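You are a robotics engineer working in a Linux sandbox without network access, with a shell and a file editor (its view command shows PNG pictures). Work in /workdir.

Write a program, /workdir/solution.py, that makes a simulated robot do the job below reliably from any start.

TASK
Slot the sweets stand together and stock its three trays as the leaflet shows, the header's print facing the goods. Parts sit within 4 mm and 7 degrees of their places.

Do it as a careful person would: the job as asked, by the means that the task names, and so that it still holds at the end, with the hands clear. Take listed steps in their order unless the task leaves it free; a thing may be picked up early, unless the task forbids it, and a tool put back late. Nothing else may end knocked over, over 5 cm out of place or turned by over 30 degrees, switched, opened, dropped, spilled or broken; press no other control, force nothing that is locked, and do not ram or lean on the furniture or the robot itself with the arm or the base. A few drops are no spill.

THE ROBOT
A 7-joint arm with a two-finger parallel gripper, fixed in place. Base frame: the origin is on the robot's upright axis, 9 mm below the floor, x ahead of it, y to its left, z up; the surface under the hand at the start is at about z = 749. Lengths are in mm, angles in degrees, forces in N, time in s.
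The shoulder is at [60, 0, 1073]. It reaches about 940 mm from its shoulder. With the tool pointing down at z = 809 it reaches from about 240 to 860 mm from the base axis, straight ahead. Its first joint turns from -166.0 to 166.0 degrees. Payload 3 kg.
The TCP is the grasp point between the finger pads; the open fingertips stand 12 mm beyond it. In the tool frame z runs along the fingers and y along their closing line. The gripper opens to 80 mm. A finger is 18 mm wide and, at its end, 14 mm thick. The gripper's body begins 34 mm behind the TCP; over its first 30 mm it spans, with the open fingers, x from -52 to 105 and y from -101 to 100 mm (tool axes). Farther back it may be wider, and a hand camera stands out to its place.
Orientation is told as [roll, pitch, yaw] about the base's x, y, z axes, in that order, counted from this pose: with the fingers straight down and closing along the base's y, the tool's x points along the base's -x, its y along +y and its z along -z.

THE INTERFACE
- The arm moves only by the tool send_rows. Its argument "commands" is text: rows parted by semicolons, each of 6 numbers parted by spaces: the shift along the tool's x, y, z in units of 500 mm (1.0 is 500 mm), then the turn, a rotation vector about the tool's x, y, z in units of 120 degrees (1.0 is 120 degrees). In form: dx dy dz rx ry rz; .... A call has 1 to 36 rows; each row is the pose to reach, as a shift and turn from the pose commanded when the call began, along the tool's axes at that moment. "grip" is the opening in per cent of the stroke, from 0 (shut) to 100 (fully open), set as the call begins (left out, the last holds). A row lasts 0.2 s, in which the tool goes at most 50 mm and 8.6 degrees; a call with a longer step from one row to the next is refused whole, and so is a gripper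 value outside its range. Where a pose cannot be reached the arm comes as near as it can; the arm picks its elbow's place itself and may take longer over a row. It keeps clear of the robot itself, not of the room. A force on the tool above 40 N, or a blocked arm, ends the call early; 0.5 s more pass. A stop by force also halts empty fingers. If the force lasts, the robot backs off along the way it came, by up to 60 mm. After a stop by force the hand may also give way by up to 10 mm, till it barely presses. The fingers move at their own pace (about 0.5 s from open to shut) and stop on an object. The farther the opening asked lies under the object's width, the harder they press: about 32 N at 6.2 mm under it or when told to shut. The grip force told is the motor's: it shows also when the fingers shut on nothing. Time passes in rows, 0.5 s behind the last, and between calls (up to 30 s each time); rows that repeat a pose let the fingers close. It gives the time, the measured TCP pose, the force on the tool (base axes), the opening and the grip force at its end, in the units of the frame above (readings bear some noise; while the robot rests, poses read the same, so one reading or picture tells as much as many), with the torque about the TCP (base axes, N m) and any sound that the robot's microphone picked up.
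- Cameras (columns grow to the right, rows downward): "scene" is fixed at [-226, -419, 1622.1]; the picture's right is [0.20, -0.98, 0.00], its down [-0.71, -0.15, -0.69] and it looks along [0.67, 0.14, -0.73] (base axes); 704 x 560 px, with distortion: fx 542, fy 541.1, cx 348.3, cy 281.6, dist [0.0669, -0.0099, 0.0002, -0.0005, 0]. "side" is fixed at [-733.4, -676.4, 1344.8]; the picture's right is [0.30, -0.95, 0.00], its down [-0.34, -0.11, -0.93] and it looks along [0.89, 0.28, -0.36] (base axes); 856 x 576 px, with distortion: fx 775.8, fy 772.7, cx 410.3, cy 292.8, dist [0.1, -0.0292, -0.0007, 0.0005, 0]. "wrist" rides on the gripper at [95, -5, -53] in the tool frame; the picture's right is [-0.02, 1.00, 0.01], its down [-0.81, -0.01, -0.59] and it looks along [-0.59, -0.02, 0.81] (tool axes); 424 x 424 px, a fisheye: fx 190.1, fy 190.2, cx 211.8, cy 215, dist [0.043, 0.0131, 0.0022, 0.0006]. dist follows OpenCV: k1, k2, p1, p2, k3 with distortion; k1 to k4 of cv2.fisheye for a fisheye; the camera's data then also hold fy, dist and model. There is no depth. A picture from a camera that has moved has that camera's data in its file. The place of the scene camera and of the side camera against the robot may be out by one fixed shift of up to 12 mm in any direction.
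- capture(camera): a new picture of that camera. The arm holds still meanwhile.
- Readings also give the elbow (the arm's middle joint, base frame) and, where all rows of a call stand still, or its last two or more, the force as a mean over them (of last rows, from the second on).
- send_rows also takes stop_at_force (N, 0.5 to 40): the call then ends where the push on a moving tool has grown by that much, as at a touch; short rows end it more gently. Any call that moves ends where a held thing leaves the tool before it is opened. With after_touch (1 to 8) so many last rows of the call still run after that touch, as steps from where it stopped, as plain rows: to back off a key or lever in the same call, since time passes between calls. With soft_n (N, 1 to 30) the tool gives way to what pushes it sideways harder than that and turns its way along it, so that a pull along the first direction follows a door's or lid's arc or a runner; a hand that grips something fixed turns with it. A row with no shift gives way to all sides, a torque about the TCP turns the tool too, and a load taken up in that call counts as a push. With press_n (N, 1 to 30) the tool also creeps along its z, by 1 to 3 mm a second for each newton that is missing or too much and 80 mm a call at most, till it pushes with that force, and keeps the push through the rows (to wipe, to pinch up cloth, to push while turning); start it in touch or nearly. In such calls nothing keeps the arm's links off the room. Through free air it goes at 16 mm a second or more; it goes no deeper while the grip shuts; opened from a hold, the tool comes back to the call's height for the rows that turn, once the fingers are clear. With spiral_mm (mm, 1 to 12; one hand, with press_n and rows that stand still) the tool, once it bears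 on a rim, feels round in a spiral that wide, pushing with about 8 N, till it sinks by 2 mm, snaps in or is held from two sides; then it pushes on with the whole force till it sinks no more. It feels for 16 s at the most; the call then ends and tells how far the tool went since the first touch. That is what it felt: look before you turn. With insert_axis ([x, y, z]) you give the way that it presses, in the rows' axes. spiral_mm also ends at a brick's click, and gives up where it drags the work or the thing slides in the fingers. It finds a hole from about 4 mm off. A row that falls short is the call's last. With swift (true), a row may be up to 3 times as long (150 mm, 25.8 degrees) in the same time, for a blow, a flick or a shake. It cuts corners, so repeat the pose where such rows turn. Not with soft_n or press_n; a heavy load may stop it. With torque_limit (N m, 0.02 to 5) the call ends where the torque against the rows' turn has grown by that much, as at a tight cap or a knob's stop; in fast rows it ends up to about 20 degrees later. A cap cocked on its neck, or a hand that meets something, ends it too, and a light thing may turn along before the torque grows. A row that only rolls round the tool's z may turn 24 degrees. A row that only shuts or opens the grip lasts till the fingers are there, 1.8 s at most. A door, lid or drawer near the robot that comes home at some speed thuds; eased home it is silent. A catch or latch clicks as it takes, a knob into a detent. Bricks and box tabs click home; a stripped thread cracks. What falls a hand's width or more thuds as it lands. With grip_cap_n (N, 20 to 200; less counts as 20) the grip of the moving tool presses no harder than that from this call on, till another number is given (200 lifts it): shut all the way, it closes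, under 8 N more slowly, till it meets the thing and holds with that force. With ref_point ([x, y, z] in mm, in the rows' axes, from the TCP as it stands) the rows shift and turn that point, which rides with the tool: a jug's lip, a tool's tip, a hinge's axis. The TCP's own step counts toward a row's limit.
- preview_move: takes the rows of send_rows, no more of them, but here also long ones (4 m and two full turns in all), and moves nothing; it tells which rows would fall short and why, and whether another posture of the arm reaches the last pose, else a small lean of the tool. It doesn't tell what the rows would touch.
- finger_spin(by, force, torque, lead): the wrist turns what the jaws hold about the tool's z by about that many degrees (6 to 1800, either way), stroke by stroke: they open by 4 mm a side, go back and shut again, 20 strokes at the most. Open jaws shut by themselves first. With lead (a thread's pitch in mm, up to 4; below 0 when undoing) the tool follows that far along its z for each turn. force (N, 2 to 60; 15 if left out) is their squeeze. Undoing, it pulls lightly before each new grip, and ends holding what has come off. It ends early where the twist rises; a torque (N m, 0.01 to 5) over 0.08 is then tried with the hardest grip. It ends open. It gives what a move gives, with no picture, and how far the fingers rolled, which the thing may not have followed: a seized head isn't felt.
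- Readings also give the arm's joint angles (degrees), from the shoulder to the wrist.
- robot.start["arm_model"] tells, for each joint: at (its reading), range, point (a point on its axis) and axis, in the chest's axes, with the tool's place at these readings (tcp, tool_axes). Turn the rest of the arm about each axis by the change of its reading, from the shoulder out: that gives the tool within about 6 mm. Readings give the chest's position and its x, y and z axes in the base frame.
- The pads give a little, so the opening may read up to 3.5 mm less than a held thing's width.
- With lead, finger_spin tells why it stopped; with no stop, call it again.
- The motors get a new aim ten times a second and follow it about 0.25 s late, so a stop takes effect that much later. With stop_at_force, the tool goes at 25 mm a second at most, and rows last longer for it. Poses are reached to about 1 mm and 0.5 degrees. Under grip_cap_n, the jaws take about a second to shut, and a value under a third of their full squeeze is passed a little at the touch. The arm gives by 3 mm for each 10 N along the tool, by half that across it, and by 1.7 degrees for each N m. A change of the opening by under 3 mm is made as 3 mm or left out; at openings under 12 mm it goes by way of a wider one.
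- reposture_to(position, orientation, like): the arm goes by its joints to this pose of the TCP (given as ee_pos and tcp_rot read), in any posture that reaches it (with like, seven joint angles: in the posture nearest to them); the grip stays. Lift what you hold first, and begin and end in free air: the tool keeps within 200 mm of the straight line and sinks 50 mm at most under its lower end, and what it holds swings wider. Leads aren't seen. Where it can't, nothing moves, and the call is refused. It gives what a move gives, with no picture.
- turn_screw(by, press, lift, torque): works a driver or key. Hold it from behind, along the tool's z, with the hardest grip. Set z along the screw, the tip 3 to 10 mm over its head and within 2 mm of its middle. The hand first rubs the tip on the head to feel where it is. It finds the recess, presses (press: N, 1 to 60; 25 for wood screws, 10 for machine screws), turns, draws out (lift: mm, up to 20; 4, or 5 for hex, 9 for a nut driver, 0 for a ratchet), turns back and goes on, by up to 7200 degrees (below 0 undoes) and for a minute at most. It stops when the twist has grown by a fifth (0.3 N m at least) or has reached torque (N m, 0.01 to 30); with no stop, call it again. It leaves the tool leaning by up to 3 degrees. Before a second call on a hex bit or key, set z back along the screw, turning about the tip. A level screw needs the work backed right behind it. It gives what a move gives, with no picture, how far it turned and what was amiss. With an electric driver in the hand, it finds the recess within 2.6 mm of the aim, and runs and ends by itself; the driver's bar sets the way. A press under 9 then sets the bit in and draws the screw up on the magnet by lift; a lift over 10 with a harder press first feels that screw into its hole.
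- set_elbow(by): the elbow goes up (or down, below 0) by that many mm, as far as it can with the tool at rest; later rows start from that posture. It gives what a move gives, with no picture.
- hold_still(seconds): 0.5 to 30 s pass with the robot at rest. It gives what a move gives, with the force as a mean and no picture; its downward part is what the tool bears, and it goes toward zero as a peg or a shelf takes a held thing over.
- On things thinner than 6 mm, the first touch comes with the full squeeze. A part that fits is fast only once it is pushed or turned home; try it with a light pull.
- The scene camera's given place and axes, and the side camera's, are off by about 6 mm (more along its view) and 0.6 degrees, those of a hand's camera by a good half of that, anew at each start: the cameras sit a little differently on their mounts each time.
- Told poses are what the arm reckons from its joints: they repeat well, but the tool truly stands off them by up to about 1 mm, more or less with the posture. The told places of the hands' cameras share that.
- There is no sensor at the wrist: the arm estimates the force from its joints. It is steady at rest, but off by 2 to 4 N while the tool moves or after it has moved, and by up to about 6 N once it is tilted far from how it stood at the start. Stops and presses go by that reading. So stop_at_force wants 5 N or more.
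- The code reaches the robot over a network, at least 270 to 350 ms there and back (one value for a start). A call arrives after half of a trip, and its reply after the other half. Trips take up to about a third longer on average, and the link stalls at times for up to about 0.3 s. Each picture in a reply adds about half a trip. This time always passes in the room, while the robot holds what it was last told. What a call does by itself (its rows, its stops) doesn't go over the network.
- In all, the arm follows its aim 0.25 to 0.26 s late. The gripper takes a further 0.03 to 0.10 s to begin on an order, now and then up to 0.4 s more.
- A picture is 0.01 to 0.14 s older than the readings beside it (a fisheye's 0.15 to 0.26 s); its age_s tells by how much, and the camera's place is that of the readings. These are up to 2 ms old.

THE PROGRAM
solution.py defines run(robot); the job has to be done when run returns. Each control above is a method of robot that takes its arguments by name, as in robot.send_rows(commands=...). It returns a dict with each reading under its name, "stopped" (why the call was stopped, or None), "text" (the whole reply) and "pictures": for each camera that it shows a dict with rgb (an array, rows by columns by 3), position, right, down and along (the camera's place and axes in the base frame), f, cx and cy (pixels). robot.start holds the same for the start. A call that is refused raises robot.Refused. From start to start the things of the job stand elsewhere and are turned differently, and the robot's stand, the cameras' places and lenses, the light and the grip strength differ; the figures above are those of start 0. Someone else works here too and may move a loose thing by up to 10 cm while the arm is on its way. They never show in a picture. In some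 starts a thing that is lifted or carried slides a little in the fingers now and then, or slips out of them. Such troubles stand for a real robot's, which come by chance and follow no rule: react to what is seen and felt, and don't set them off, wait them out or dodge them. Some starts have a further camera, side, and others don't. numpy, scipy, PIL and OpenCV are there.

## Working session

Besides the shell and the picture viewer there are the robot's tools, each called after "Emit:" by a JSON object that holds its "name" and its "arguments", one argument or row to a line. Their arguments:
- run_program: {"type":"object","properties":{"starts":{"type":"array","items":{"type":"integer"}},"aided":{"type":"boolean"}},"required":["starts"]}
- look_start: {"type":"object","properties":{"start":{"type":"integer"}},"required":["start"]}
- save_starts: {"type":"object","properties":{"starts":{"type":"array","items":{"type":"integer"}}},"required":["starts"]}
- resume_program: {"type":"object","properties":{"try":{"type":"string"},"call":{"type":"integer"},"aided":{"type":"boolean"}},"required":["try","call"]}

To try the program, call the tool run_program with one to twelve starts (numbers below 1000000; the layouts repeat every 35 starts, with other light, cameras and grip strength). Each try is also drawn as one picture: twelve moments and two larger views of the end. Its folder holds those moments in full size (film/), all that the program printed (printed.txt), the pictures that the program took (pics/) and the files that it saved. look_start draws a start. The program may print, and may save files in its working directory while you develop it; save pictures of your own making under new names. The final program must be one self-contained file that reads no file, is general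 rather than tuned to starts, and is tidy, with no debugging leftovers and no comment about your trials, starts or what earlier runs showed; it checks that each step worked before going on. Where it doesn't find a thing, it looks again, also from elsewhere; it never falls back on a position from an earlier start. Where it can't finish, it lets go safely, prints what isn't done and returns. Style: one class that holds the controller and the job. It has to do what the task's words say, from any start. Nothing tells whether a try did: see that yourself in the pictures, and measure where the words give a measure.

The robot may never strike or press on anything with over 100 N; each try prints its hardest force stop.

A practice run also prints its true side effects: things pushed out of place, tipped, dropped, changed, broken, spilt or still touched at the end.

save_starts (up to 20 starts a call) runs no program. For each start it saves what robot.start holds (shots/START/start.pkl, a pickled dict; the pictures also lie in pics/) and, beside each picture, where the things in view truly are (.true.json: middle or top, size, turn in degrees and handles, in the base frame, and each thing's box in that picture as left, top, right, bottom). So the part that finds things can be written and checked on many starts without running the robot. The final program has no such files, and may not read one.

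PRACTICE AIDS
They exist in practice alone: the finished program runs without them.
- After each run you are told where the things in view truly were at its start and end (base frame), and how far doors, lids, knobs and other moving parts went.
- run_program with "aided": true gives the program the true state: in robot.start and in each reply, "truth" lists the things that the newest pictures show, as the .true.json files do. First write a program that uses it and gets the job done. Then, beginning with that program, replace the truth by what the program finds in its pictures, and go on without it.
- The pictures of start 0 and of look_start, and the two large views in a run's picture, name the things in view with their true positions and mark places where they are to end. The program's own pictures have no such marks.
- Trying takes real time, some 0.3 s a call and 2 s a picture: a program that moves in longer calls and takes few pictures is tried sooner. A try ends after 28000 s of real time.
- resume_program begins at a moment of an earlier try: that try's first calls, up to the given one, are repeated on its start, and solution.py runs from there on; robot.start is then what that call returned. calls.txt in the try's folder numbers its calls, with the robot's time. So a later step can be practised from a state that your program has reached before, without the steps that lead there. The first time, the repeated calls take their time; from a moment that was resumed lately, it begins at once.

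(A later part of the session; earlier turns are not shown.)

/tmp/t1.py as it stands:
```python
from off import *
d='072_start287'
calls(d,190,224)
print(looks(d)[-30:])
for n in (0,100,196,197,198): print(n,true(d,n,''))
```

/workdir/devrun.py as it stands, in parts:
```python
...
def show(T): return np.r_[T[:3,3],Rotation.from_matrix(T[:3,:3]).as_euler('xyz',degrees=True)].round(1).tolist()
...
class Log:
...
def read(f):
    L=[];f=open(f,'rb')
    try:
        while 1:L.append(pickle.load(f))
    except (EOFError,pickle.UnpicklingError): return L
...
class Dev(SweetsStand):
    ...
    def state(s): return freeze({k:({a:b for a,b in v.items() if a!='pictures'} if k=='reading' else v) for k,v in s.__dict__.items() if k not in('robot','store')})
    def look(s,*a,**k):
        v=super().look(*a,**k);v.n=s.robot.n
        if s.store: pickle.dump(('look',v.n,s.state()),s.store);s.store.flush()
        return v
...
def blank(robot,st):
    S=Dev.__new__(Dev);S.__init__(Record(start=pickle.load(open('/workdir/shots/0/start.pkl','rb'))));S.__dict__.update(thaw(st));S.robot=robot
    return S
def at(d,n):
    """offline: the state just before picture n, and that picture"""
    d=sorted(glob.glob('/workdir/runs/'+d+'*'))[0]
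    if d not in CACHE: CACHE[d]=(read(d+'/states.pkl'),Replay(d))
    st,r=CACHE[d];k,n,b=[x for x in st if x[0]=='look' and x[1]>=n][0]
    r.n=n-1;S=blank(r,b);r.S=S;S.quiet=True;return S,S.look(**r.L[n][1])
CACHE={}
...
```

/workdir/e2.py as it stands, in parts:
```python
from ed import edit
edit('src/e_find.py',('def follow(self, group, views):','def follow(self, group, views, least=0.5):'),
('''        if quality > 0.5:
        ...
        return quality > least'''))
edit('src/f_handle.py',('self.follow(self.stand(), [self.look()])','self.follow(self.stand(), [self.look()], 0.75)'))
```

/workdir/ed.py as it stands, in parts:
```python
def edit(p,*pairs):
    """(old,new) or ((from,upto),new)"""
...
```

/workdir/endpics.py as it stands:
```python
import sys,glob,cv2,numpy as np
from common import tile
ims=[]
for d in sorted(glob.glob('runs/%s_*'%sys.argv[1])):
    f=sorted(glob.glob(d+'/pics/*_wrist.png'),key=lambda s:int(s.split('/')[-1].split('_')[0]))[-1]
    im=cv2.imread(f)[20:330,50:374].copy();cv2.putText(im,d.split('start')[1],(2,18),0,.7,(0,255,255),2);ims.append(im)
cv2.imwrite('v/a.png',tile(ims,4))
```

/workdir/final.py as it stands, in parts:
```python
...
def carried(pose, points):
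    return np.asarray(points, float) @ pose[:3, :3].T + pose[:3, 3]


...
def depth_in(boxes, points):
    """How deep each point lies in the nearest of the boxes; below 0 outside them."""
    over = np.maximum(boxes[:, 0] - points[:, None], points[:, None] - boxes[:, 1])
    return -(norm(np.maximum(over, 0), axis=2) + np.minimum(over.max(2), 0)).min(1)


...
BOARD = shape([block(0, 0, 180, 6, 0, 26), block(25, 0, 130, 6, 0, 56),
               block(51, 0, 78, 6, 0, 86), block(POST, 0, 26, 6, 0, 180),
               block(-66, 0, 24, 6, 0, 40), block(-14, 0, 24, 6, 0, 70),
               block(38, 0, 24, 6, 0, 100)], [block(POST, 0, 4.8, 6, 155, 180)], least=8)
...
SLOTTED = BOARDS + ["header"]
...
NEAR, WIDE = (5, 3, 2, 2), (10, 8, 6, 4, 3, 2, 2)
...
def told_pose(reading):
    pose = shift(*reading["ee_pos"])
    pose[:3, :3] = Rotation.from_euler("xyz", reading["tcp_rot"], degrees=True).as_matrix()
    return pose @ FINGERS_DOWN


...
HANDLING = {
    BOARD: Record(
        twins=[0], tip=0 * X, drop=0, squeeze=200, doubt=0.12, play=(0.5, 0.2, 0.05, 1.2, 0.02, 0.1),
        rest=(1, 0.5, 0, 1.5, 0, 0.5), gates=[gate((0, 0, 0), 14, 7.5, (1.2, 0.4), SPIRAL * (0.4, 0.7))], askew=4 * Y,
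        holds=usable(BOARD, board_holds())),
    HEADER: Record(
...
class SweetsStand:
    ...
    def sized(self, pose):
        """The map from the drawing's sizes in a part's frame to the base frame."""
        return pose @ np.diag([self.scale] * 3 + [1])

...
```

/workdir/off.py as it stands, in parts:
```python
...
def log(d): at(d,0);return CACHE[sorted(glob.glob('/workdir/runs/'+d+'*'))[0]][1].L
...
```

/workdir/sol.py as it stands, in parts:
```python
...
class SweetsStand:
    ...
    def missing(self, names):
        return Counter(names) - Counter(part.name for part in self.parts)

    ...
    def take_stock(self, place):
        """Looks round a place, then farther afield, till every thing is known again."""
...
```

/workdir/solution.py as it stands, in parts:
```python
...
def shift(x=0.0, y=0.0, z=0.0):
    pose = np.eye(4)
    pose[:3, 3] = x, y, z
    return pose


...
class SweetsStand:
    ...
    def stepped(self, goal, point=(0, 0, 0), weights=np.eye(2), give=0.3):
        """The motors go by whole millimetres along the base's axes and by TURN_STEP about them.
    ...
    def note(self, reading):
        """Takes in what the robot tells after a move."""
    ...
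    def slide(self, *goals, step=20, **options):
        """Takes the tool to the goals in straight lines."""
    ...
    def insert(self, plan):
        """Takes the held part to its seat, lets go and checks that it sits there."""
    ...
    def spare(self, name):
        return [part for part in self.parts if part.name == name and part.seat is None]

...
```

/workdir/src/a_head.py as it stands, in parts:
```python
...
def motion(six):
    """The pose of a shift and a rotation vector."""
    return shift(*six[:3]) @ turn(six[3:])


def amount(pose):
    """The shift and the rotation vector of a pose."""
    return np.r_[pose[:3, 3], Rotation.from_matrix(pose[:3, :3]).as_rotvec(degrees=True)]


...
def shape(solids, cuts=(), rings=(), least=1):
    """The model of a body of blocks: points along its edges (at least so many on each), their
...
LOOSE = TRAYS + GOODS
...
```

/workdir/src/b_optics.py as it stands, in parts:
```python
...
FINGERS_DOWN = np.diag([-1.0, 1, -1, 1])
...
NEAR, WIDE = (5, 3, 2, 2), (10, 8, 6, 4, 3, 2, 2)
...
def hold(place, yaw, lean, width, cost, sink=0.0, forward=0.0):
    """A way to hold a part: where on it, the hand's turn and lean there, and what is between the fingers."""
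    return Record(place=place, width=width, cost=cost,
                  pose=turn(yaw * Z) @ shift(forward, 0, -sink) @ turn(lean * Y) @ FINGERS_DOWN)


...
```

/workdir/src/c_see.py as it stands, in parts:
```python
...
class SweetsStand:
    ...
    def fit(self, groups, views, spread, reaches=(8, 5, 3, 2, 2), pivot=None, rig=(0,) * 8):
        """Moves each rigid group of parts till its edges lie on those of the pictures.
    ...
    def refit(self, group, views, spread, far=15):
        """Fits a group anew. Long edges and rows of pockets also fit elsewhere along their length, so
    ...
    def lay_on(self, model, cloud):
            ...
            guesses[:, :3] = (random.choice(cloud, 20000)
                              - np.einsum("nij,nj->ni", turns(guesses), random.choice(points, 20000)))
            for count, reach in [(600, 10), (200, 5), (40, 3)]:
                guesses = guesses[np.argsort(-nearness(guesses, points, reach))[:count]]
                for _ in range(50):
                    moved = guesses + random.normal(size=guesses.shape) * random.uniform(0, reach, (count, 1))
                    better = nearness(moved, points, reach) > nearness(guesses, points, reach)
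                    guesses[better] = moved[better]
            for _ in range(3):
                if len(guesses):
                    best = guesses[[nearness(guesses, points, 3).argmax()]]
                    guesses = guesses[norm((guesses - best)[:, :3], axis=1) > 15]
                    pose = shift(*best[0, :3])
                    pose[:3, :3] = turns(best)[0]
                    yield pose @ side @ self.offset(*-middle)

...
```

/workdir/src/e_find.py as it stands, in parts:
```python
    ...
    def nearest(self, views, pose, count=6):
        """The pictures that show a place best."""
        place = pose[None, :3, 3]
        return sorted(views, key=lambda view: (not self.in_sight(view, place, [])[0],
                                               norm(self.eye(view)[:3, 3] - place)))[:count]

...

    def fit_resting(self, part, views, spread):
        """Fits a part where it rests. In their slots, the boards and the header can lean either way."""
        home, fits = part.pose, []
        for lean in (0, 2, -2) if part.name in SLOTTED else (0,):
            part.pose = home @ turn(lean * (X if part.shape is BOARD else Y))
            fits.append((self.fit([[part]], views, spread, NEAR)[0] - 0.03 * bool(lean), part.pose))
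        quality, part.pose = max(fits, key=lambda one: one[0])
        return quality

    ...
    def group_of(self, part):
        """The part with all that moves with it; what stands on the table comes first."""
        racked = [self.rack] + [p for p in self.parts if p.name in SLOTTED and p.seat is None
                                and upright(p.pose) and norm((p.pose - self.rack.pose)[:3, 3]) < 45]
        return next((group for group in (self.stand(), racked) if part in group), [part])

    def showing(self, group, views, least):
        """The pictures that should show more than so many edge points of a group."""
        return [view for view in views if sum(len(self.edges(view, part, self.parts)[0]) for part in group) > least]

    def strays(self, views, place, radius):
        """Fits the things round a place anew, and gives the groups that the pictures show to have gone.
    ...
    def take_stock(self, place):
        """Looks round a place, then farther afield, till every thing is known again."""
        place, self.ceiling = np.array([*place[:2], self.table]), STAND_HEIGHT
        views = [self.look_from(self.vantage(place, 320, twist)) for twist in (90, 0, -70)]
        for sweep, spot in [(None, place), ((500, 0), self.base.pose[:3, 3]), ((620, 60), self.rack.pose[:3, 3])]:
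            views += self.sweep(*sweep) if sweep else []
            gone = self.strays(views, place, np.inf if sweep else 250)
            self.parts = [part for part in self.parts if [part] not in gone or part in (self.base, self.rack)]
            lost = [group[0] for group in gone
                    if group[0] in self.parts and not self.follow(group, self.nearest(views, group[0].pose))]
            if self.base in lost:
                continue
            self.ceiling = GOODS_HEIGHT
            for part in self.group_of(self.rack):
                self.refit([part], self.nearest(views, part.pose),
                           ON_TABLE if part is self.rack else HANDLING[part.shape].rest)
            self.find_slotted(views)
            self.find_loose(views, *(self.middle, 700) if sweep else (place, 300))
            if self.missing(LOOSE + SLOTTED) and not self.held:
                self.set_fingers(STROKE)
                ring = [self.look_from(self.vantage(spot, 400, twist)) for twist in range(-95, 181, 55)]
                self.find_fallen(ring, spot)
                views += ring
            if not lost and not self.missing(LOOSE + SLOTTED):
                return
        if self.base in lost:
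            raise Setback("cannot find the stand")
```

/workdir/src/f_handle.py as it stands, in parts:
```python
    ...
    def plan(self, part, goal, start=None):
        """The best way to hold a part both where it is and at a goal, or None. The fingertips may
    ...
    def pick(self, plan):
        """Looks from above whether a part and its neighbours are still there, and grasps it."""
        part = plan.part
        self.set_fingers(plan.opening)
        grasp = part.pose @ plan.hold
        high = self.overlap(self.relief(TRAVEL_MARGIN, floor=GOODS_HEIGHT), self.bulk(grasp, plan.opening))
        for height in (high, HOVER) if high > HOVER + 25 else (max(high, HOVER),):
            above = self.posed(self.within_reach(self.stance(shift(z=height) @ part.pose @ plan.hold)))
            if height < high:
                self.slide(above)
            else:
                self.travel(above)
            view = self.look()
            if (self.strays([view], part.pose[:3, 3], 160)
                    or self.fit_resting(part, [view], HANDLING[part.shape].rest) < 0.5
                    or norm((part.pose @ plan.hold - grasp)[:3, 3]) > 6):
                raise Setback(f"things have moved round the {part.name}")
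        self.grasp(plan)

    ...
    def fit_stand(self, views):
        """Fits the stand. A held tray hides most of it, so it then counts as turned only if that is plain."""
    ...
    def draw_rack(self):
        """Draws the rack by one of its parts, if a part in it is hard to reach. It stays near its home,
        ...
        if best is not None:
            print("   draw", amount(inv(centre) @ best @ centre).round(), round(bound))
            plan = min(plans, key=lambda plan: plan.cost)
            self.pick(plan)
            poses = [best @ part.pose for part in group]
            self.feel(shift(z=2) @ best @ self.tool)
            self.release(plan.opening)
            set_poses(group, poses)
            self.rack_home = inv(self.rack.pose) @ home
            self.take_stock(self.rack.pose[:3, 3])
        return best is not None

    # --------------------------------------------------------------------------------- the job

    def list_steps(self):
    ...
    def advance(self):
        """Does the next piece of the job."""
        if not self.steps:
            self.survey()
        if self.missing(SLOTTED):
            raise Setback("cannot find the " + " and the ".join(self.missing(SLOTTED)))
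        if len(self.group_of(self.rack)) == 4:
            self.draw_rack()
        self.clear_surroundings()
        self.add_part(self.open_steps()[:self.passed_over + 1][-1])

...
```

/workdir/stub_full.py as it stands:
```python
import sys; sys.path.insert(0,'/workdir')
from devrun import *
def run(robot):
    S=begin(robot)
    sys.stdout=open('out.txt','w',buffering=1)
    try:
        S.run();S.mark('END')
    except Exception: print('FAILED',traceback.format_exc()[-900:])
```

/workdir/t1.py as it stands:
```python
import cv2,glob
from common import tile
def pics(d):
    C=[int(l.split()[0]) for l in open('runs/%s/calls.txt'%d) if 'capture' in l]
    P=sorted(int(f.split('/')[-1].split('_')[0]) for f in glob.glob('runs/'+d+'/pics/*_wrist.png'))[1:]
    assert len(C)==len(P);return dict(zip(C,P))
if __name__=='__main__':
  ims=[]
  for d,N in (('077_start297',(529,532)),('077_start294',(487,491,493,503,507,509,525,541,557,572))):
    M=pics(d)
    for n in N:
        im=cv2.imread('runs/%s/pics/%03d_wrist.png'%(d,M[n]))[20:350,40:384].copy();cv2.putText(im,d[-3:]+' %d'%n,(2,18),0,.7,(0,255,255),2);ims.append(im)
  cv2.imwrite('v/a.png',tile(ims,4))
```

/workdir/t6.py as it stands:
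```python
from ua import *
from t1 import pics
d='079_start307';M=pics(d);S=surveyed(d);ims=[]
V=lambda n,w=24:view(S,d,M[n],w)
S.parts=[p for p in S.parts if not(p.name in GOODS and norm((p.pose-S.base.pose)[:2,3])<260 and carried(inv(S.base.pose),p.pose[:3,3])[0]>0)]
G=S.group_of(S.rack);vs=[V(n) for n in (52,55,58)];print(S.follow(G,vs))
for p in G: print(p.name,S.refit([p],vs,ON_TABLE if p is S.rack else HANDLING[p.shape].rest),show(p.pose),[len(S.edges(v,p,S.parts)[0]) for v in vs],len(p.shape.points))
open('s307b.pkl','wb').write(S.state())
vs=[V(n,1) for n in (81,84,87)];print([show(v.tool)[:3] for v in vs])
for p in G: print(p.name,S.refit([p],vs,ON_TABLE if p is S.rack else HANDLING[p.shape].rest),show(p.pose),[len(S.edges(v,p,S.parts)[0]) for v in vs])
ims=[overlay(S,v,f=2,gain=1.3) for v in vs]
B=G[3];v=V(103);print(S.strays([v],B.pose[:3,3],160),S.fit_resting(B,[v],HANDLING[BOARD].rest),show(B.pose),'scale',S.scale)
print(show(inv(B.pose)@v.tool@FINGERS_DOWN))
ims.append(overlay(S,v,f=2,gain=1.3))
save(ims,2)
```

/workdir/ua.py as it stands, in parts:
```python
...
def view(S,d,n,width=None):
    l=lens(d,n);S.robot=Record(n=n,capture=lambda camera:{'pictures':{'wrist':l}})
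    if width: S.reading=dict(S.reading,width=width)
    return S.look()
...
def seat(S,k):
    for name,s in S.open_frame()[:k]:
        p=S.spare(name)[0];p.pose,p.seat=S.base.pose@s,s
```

```bash
cd /workdir && python3 - <<'E'
from ed import edit
edit('src/e_find.py',('''            for part in self.group_of(self.rack):
                self.refit([part], self.nearest(views, part.pose),
''','''            for part in self.group_of(self.rack) if norm(self.rack.pose[:3, 3] - place) < 200 else ():
                self.refit([part], self.showing([part], views[:3], len(part.shape.points) / 6),
'''),('''        """Looks round a place, then farther afield, till every thing is known again."""
''','''        """Looks round a place, then farther afield, till every thing is known again. How the parts
        stand in the rack's slots can be told only from close by."""
'''))
edit('src/f_handle.py',('''        """Does the next piece of the job."""
''','''        """Does the next piece of the job. The rack follows the hand only loosely, so it may take several draws."""
'''),('''        if len(self.group_of(self.rack)) == 4:
            self.draw_rack()
''','''        for _ in range(3):
            if len(self.group_of(self.rack)) < 4 or not self.draw_rack():
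                break
'''))
E
sh build.sh; cat > t9.py <<'E'
from ua import *
S=blank(None,open('s311a.pkl','rb').read())
class Stop(Exception):pass
def pick(p): print(p.part.name,show(p.hold@FINGERS_DOWN),p.cost);raise Stop
S.pick=pick;t=time.process_time()
try: print(S.draw_rack())
except Stop: pass
print(time.process_time()-t)
E
python3 t9.py; sed -n 41,52p runs/079_start311/calls.txt; grep -h -A7 "   draw" runs/06*/out.txt runs/07*/out.txt runs/057*/out.txt | grep -E "draw|plan|!" | cut -c1-170 | head -60
```

```text
   effort 2017
   draw [-15.  -4.   0.   0.   0.  -8.] 64
side board [23.0, 0.0, 91.9, 0.0, -26.0, 0.0] 18.080997139686566
5.0270755629999995
41 121.5 s send_rows
42 127.8 s send_rows
43 129.2 s send_rows
44 129.6 s capture
45 137.7 s send_rows
46 139.8 s send_rows
47 141.8 s send_rows
48 143.2 s send_rows
49 145.1 s send_rows
50 147.4 s send_rows
51 154.5 s send_rows
52 156.2 s send_rows
   draw [-16. -35.   0.   0.   0.   0.] 41
   plan side board cost 16.5 open 6/10 rise 0.0 [19.4, 0.0, 89.2, 0.0, -20.0, 0.0] [786.0, 68.0, -229.0, 18.0, -8.0, 66.0]
   plan hazelnut tube cost 3.7 open 18/10 rise 0.0 [0.0, 0.0, 57.6, 0.0, 0.0, 40.0] [685.0, 42.0, -266.0, -0.0, 0.0, -2.0]
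  !69 [-0.9, -0.9, 1.1] ['stopped in row 14: F']
   draw [-33. -19.   0.   0.   0. -22.] 64
   plan side board cost 29.0 open 18/10 rise 0.0 [76.5, 0.0, 169.0, -0.0, -45.0, -90.0] [890.0, 35.0, -157.0, -26.0, -36.0, -36.0]
  !48 [0.8, 2.3, 1.7] ['out of reach, approached as far as the arm can: row 5 (row 5: the arm is stretched; short by 2.0 mm and 4.0 degrees)']
  !49 [0.0, 1.7, 1.6] ['out of reach, approached as far as the arm can: row 1 (row 1: the arm is stretched; short by 1.0 mm and 4.0 degrees)']
   plan rose pack cost 6.4 open 18/10 rise 0.0 [0.0, 0.0, 60.0, 0.0, -8.0, -90.0] [792.0, 5.0, -271.0, -1.0, -8.0, -10.0]
   draw [ -9. -37.   0.   0.   0.  -0.] 48
   plan side board cost 18.3 open 18/10 rise 0.0 [71.1, 0.0, 156.9, 0.0, -15.0, -90.0] [810.0, 81.0, -177.0, -5.0, -14.0, -21.0]
   plan lemon pack cost 4.5 open 17/10 rise 0.0 [0.0, 0.0, 39.6, 0.0, 0.0, -90.0] [555.0, 41.0, -299.0, -0.0, 0.0, -72.0]
  !69 [-0.9, -0.7, 2.6] ['stopped in row 13: F']
   draw [-19.   5.   0.   0.   0. -22.] 53
   plan header cost 16.7 open 18/10 rise 0.0 [0.0, 57.3, 87.0, 0.0, -20.0, -90.0] [828.0, -17.0, -233.0, 10.0, -17.0, 30.0]
   plan cherry pack cost 11.5 open 18/10 rise 0.0 [0.0, 0.0, 41.5, 0.0, 0.0, 90.0] [793.0, -22.0, -284.0, -0.0, 0.0, 137.0]
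   draw [-32. -21.   0.   0.   0.  22.] 42
   plan side board cost 15.6 open 12/10 rise 0.0 [72.8, 0.0, 162.7, 0.0, 0.0, 0.0] [782.0, 39.0, -162.0, -0.0, -0.0, 86.0]
   plan mint pack cost 4.0 open 18/10 rise 0.0 [0.0, 0.0, 40.9, 0.0, 0.0, 0.0] [711.0, 8.0, -289.0, -0.0, 0.0, 45.0]
  !69 [0.2, 2.3, 0.9] ['stopped in row 14: F']
   draw [-12. -36.   0.   0.   0.   0.] 52
   plan side board cost 15.7 open 12/10 rise 0.0 [19.9, 0.0, 91.8, 0.0, -20.0, 0.0] [807.0, 73.0, -235.0, 17.0, -10.0, 60.0]
   plan mint pack cost 3.7 open 18/10 rise 0.0 [0.0, 0.0, 44.0, 0.0, 0.0, 0.0] [646.0, 39.0, -288.0, -0.0, 0.0, 8.0]
  !70 [2.3, -0.7, 3.0] ['stopped in row 13: F']
   draw [-29. -24.   0.   0.   0. -22.] 80
   plan side board cost 28.3 open 18/10 rise 0.0 [71.6, 0.0, 158.2, -0.0, -45.0, -90.0] [884.0, 45.0, -173.0, -24.0, -38.0, -33.0]
   plan hazelnut tube cost 3.6 open 18/10 rise 0.0 [0.0, 0.0, 54.7, 0.0, 0.0, 30.0] [737.0, 27.0, -282.0, -0.0, 0.0, 3.0]
   plan lemon pack cost 5.0 open 17/10 rise 0.0 [0.0, 0.0, 40.0, 0.0, 0.0, -90.0] [734.0, 10.0, -296.0, -0.0, 0.0, -101.0]
   draw [ 20. -32.   0.   0.   0.   0.] 56
   plan side board cost 17.2 open 12/10 rise 0.0 [19.7, 0.0, 90.7, 0.0, -20.0, 0.0] [822.0, 79.0, -245.0, 17.0, -11.0, 57.0]
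   plan mint pack cost 5.1 open 17/10 rise 0.0 [0.0, 0.0, 43.3, 0.0, 0.0, -90.0] [778.0, 53.0, -298.0, -0.0, 0.0, 10.0]
  !68 [-1.3, 0.3, -0.9] ['stopped in row 14: F']
   draw [-12. -36.   0.   0.   0.  -0.] 52
   plan side board cost 15.7 open 12/10 rise 0.0 [20.0, 0.0, 91.8, 0.0, -20.0, 0.0] [807.0, 73.0, -235.0, 17.0, -10.0, 60.0]
   plan mint pack cost 3.7 open 18/10 rise 0.0 [0.0, 0.0, 44.1, 0.0, 0.0, 0.0] [646.0, 39.0, -288.0, -0.0, 0.0, 8.0]
  !70 [-0.5, 0.6, 1.8] ['stopped in row 14: F']
   draw [ 20. -32.   0.   0.   0.  -0.] 56
   plan side board cost 17.3 open 12/10 rise 0.0 [19.7, 0.0, 90.7, 0.0, -20.0, 0.0] [822.0, 79.0, -245.0, 17.0, -11.0, 57.0]
   plan mint pack cost 5.1 open 18/10 rise 0.0 [0.0, 0.0, 43.4, 0.0, 0.0, -90.0] [778.0, 53.0, -298.0, -0.0, 0.0, 10.0]
  !68 [-1.1, 0.5, 0.3] ['stopped in row 14: F']
   draw [ -5. -38.   0.   0.   0.  -0.] 35
   plan side board cost 15.6 open 6/10 rise 0.0 [72.2, 0.0, 161.2, 0.0, 0.0, 0.0] [776.0, 88.0, -169.0, -0.0, -0.0, 77.0]
   plan mint pack cost 4.1 open 18/10 rise 0.0 [0.0, 0.0, 40.4, 0.0, 0.0, 0.0] [673.0, 55.0, -295.0, -0.0, 0.0, 73.0]
  !68 [-0.5, 0.5, 1.3] ['stopped in row 14: F']
   draw [-33. -19.   0.   0.   0. -22.] 51
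   plan side board cost 18.0 open 18/10 rise 0.0 [71.3, 0.0, 157.4, 0.0, -15.0, -90.0] [806.0, 80.0, -164.0, -4.0, -14.0, -17.0]
   plan pistachio pack cost 5.1 open 18/10 rise 0.0 [0.0, 0.0, 53.7, 0.0, 0.0, 0.0] [785.0, 63.0, -273.0, -0.0, 0.0, -34.0]
   plan peanut tube cost 3.8 open 18/10 rise 0.0 [0.0, 0.0, 54.4, 0.0, 0.0, 50.0] [755.0, 47.0, -272.0, -0.0, 0.0, 3.0]
   draw [-10. -37.   0.   0.   0. -22.] 44
   plan side board cost 13.7 open 12/10 rise 0.0 [74.1, 0.0, 165.6, 0.0, 0.0, 0.0] [767.0, 80.0, -162.0, 0.0, 0.0, 89.0]
   plan peanut tube cost 3.8 open 18/10 rise 0.0 [0.0, 0.0, 57.2, 0.0, 0.0, 50.0] [760.0, 52.0, -275.0, -0.0, 0.0, -2.0]
   plan cherry pack cost 3.9 open 18/10 rise 0.0 [0.0, 0.0, 41.9, 0.0, 0.0, 0.0] [739.0, 41.0, -291.0, -0.0, 0.0, 30.0]
   draw [  0. -38.   0.   0.   0.  -0.] 53
   plan side board cost 15.8 open 11/10 rise 0.0 [19.7, 0.0, 90.6, 0.0, -20.0, 0.0] [819.0, 48.0, -231.0, 16.0, -12.0, 53.0]
   plan rose pack cost 3.8 open 18/10 rise 0.0 [0.0, 0.0, 58.2, 0.0, 0.0, 180.0] [725.0, 8.0, -268.0, -0.0, 0.0, -34.0]
   draw [-16. -35.   0.   0.   0.  -0.] 43
   plan side board cost 15.2 open 12/10 rise 0.0 [19.4, 0.0, 89.1, 0.0, -20.0, 0.0] [785.0, 68.0, -230.0, 18.0, -8.0, 66.0]
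   plan hazelnut tube cost 3.7 open 18/10 rise 0.0 [0.0, 0.0, 57.6, 0.0, 0.0, 40.0] [684.0, 42.0, -267.0, -0.0, 0.0, -2.0]
  !69 [-3.0, 0.9, 0.7] ['stopped in row 13: F']
   draw [-33. -19.   0.   0.   0. -22.] 63
```

```bash
cd /workdir && python3 - <<'E'
from ed import edit
edit('src/f_handle.py',('''            self.rack_home = inv(self.rack.pose) @ home
            self.take_stock(self.rack.pose[:3, 3])
''','''            try:
                self.take_stock(self.rack.pose[:3, 3])
            finally:
                self.rack_home = inv(self.rack.pose) @ home
'''))
E
sh build.sh; cat > t10.py <<'E'
from ua import *
from t1 import pics
d='079_start307';M=pics(d);S=blank(None,open('s307b.pkl','rb').read())
V=lambda n,w=24:view(S,d,M[n],w)
B=S.group_of(S.rack)[3];seat=S.steps[0][0][1]
rel=lambda:amount(inv(S.base.pose@seat)@B.pose).round(1)
B.pose=S.base.pose@seat
vs=[V(n,1) for n in (124,127,131,134,137)];S.fit_stand(vs)
best=[]
for x in (0,10,20):
    B.pose=S.base.pose@seat@motion([x,0,10,0,-3,0]);best.append((S.fit([[B]],vs,(5,)*6,WIDE)[0],B.pose))
q,B.pose=max(best,key=lambda o:o[0]);print('after',q,rel())
open('s307c.pkl','wb').write(S.state())
for n in (141,162,183,185,206,208): print(n,show(inv(S.base.pose@seat)@V(n).tool@FINGERS_DOWN),show(inv(B.pose)@V(n).tool@FINGERS_DOWN))
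print(S.missing(LOOSE))
for s in S.steps[0]:
  p=S.plan(B,S.base.pose@s[1]);print(show(p.hold@FINGERS_DOWN))
E
python3 t10.py; sed -n 113,150p runs/079_start307/calls.txt | tr '\n' ';'
```

```text
after 0.8148478036818846 [18.6  0.   7.9  1.9 -5.9  0. ]
141 [29.7, -2.8, 141.2, 2.1, -25.4, -0.6] [24.7, 1.5, 131.5, 0.1, -19.5, 0.2]
162 [29.7, -1.6, 143.9, 2.4, -25.0, -1.2] [25.0, 2.8, 134.2, 0.3, -19.1, -0.4]
183 [31.7, 0.1, 215.9, 2.3, -28.5, -2.0] [34.4, 6.8, 205.5, 0.1, -22.7, -1.1]
185 [30.4, -0.2, 138.6, 2.9, -28.2, -2.4] [25.2, 3.9, 128.8, 0.7, -22.4, -1.4]
206 [31.8, -0.1, 218.6, 3.4, -27.7, -2.4] [34.7, 6.7, 208.1, 1.1, -21.9, -1.4]
208 [31.7, 0.2, 143.0, 2.4, -27.6, -2.4] [26.9, 4.5, 133.0, 0.2, -21.8, -1.5]
Counter({'peanut tube': 1, 'pistachio pack': 1})
[18.5, 0.0, 77.9, 0.0, -20.0, 0.0]
[18.5, 0.0, 77.9, 0.0, -20.0, 0.0]
113 317.4 s send_rows;114 319.4 s send_rows;115 321.5 s send_rows;116 323.7 s send_rows;117 327.3 s send_rows;118 328.8 s send_rows;119 330.8 s send_rows;120 334.4 s send_rows;121 337.5 s send_rows;122 341.0 s send_rows;123 342.2 s send_rows;124 342.6 s capture;125 345.6 s send_rows;126 346.8 s send_rows;127 347.1 s capture;128 352.0 s send_rows;129 355.6 s send_rows;130 356.9 s send_rows;131 357.2 s capture;132 361.9 s send_rows;133 363.1 s send_rows;134 363.5 s capture;135 367.3 s send_rows;136 368.6 s send_rows;137 368.9 s capture;138 378.1 s send_rows;139 383.4 s send_rows;140 384.6 s send_rows;141 385.0 s capture;142 388.8 s send_rows;143 390.8 s send_rows;144 392.9 s send_rows;145 393.2 s capture;146 396.6 s send_rows;147 399.4 s send_rows;148 401.7 s send_rows;149 403.9 s send_rows;150 408.9 s send_rows;
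```

```bash
cd /workdir && cat > stub_307.py <<'E'
import sys; sys.path.insert(0,'/workdir')
from devrun import *
def run(robot):
    S=blank(Log(robot),open('/workdir/s307c.pkl','rb').read())
    S.reading=dict(S.reading,**robot.start);S.store=open('states.pkl','wb');S.quiet=False
    S.held=None;S.note(S.robot.hold_still(seconds=0.5))
    seat=S.steps[0][0][1];B=min(S.spare('side board'),key=lambda p:norm((p.pose-S.base.pose)[:3,3]))
    rel=lambda:amount(inv(S.base.pose@seat)@B.pose).round(1)
    plan=S.plan(B,S.base.pose@seat);plan.seat=seat
    S.pick(plan);print(rel(),S.reading['ft_force'],S.reading['ft_torque'])
    def base():
        v=S.look();o=S.base.pose;print('base',S.fit([[S.base]],[v],(5,)*6,WIDE),amount(inv(o)@S.base.pose).round(1));S.base.pose=o
    base()
    e=amount(inv(S.base.pose@seat)@B.pose)*[1,0,1,0,1,0]
    S.slide(S.stepped(S.base.pose@seat@motion(e)@inv(B.pose)@S.tool,(inv(S.tool)@B.pose)[:3,3]),step=1)
    print(rel(),S.reading['ft_force'],S.reading['ft_torque']);base()
    for k in range(3):
        S.slide(shift(z=8)@S.tool,step=5);print(rel(),S.reading['ft_force'],S.reading['ft_torque']);base()
E
cp stub_307.py solution.py
```

```text
(no output)
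```

Emit:
{"name": "resume_program", "arguments": {
  "try": "079_start307",
  "call": 137
}}

```text
start 307: the program ran to its end; ended at 395 s after 16 calls; force stops 0; side effects: st side0 is still touched; picture: runs/081_start307/film.png
truly, at the start (base frame, mm): side board middle [260.0, 762.0, 835.0], turned 64.0 degrees; side board middle [274.0, 791.0, 835.0], turned 64.0 degrees; white stand tray middle [166.0, 462.0, 757.0], turned 144.0 degrees; mint gum pack middle [651.0, 270.0, 775.0], turned -65.0 degrees; mint gum pack middle [660.0, 421.0, 775.0], turned -158.0 degrees; lemon drop pack middle [795.0, 207.0, 775.0], turned 176.0 degrees; cherry drop pack middle [614.0, 374.0, 775.0], turned -109.0 degrees; cherry drop pack middle [333.0, 336.0, 775.0], turned -175.0 degrees; black stand tray middle [65.0, 655.0, 757.0], turned 153.0 degrees; hazelnut tube middle [814.0, 352.0, 782.0], turned -133.0 degrees; peanut tube middle [576.0, 550.0, 782.0], turned -45.0 degrees; raisin tube middle [500.0, 343.0, 782.0], turned -58.0 degrees; peanut tube middle [424.0, 257.0, 782.0], turned 110.0 degrees; hazelnut tube middle [523.0, 210.0, 782.0], turned 21.0 degrees; brown stand tray middle [79.0, 768.0, 757.0], turned -30.0 degrees; rose delight pack middle [583.0, 269.0, 782.0], turned 115.0 degrees
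truly, at the end (base frame, mm): side board middle [499.0, 522.0, 865.0], turned -19.0 degrees; side board middle [243.0, 771.0, 835.0], turned 53.0 degrees; white stand tray middle [166.0, 462.0, 757.0], turned 144.0 degrees; mint gum pack middle [651.0, 270.0, 775.0], turned -65.0 degrees; mint gum pack middle [660.0, 421.0, 775.0], turned -158.0 degrees; lemon drop pack middle [795.0, 207.0, 775.0], turned 176.0 degrees; cherry drop pack middle [610.0, 375.0, 775.0], turned -108.0 degrees; cherry drop pack middle [333.0, 336.0, 775.0], turned -175.0 degrees; black stand tray middle [65.0, 655.0, 757.0], turned 153.0 degrees; hazelnut tube middle [814.0, 352.0, 782.0], turned -133.0 degrees; peanut tube middle [670.0, 369.0, 763.0], turned 44.0 degrees; raisin tube middle [500.0, 343.0, 782.0], turned -58.0 degrees; peanut tube middle [424.0, 257.0, 782.0], turned 110.0 degrees; hazelnut tube middle [523.0, 210.0, 782.0], turned 21.0 degrees; brown stand tray middle [79.0, 768.0, 757.0], turned -30.0 degrees; rose delight pack middle [583.0, 269.0, 782.0], turned 115.0 degrees
   plan side board cost 11.3 open 18/10 rise 0.0 [18.5, 0.0, 77.9, 0.0, -20.0, 0.0] [703.0, 50.0, -235.0, 11.0, -23.0, 21.0]
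   width 5.0 5.6 40.6
[19.1  0.1  7.9  2.1 -5.9 -0. ] [0.7, 2.3, 2.4] [-0.39, 0.12, -0.04]
base [0.95644882] [-0.2  0.2  0.4  0.1  0.1  0. ]
[19.   0.6  7.9  0.2 -6.1  0.1] [1.2, 0.8, 1.0] [-0.59, 0.12, -0.05]
base [0.83285457] [-0.7  0.8  0.5  0.1 -0.1  0. ]
[19.3  2.  15.8  0.4 -6.3  0.1] [0.5, 1.5, -3.1] [-0.29, 0.11, -0.01]
base [0.95483635] [-0.4  1.2  4.5 -1.7  0.   0. ]
[19.4  0.2 23.1 -0.2 -6.4  0.1] [-0.9, 0.4, -4.5] [-0.11, -0.41, -0.03]
base [0.85350415] [ 0.6 -1.6  8.4 -3.4  0.3 -0.2]
[19.3  0.8 31.7  0.  -6.3  0.1] [1.1, 1.9, -5.9] [-0.25, -0.38, 0.01]
base [0.87815752] [ 2.2 -3.  12.7 -4.5  1.2 -1. ]
```

```bash
cd /workdir && python3 - <<'E'
from ed import edit
edit('src/e_find.py',('''    def fit_resting(self, part, views, spread):
''','''    def fit_resting(self, part, views, spread, far=0):
'''),('''            fits.append((self.fit([[part]], views, spread, NEAR)[0] - 0.03 * bool(lean), part.pose))
''','''            fits.append((self.refit([part], views, spread, far) - 0.03 * bool(lean), part.pose))
'''))
edit('src/f_handle.py',('''self.fit_resting(part, [view], HANDLING[part.shape].rest) < 0.5''','''self.fit_resting(part, [view], HANDLING[part.shape].rest, 15 * (part.shape is BOARD)) < 0.5'''))
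E
sh build.sh; cp final.py solution.py; cat > t7.py <<'E'
from off import *
N=0
for d in sorted(glob.glob('runs/06[2378]_*')+glob.glob('runs/057_*')+glob.glob('runs/072_*')+glob.glob('runs/04*_*/states.pkl'))[int(sys.argv[1])::2]:
    d=d.split('/')[1]
    try: L=log(d)
    except Exception: continue
    for n,(m,k,o) in enumerate(L):
        if m=='send_rows' and k.get('grip')==0 and k.get('grip_cap_n')==200 and o['width']<30:
            c=max(i for i in range(n) if L[i][0]=='capture');S,v=at(d,c);T=told_pose(o)
            p=max((p for p in S.parts if p.name in SLOTTED),key=lambda p:depth_in(p.shape.boxes,carried(inv(S.sized(p.pose)),T[None,:3,3]))[0])
            if p.name=='header': continue
            S.strays([v],p.pose[:3,3],160);rest=HANDLING[p.shape].rest;h=p.pose;N+=1
            q=S.fit_resting(p,[v],rest);a,p.pose=p.pose,h;r=S.fit_resting(p,[v],rest,15)
            if r!=q: print(d,c,round(q,2),round(r,2),amount(inv(a)@p.pose).round(1))
    CACHE.clear()
print(N)
E
(python3 t7.py 0 > o0.txt & python3 t7.py 1 > o1.txt; wait); cat o0.txt o1.txt
sed -i 's/S.fit_resting(B,\[v\],HANDLING\[BOARD\].rest)/S.fit_resting(B,[v],HANDLING[BOARD].rest,15)/' t6.py; python3 t6.py | tail -2
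```

```text
063_start259 115 0.74 0.86 [-9.   0.1  0.  -0.   0.  -0. ]
068_start283 87 0.7 0.75 [ 0.9 -0.1 -0.  -0.  -0.  -0. ]
93
104
[] 0.8314477352012274 [221.3, 746.4, 751.8, 0.1, 0.0, 142.8] scale 0.9274399625139664
[3.5, -0.9, 129.1, -0.4, -20.0, 0.2]
```

```bash
cd /workdir && cp -r src /tmp/src_082 && python3 endpics.py 079 && cat tm.py && cp stub_full.py solution.py
```

```text
"""true end places against the drawing: best rigid+scale fit, worst residual"""
import numpy as np,sys,itertools
from scipy.optimize import least_squares
def check(tag,P):
    P=np.array(P,float).reshape(16,3);c=P[:2,:2].mean(0);b=P[14,:2]-P[2,:2];a=np.arctan2(b[1],b[0]);s=np.linalg.norm(P[0,:2]-P[1,:2])/244
    R=lambda a:np.array([[np.cos(a),-np.sin(a)],[np.sin(a),np.cos(a)]])
    L=(P[:,:2]-c)@R(a)/s
    xs=[0,0,-66]+[-66]*5+[-14]*6+[38,38];zs=[94,94,40.5]+[65]*5+[70.5]+[103]*5+[100.5,132.5]
    ys=[np.sign(L[0,1])*122,np.sign(L[1,1])*122]+[round(y/45)*45 for y in L[2:15,1]]+[np.sign(L[15,1])*84]
    M=np.c_[xs,ys,zs]
    f=lambda p:(np.c_[M[:,:2]*p[3]@R(p[2]).T+p[:2],M[:,2]*p[3]+p[4]]-P)
    p=least_squares(lambda p:f(p).ravel(),[*c,a,s,740]).x;e=np.linalg.norm(f(p),axis=1)
    print(tag,'worst %.1f mm (#%d) z %.1f'%(e.max(),e.argmax(),abs(f(p)[:,2]).max()),'small',ys[3:8],'tubes',ys[9:14])
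for l in sys.stdin:
    t,*v=l.split();check(t,v)
```

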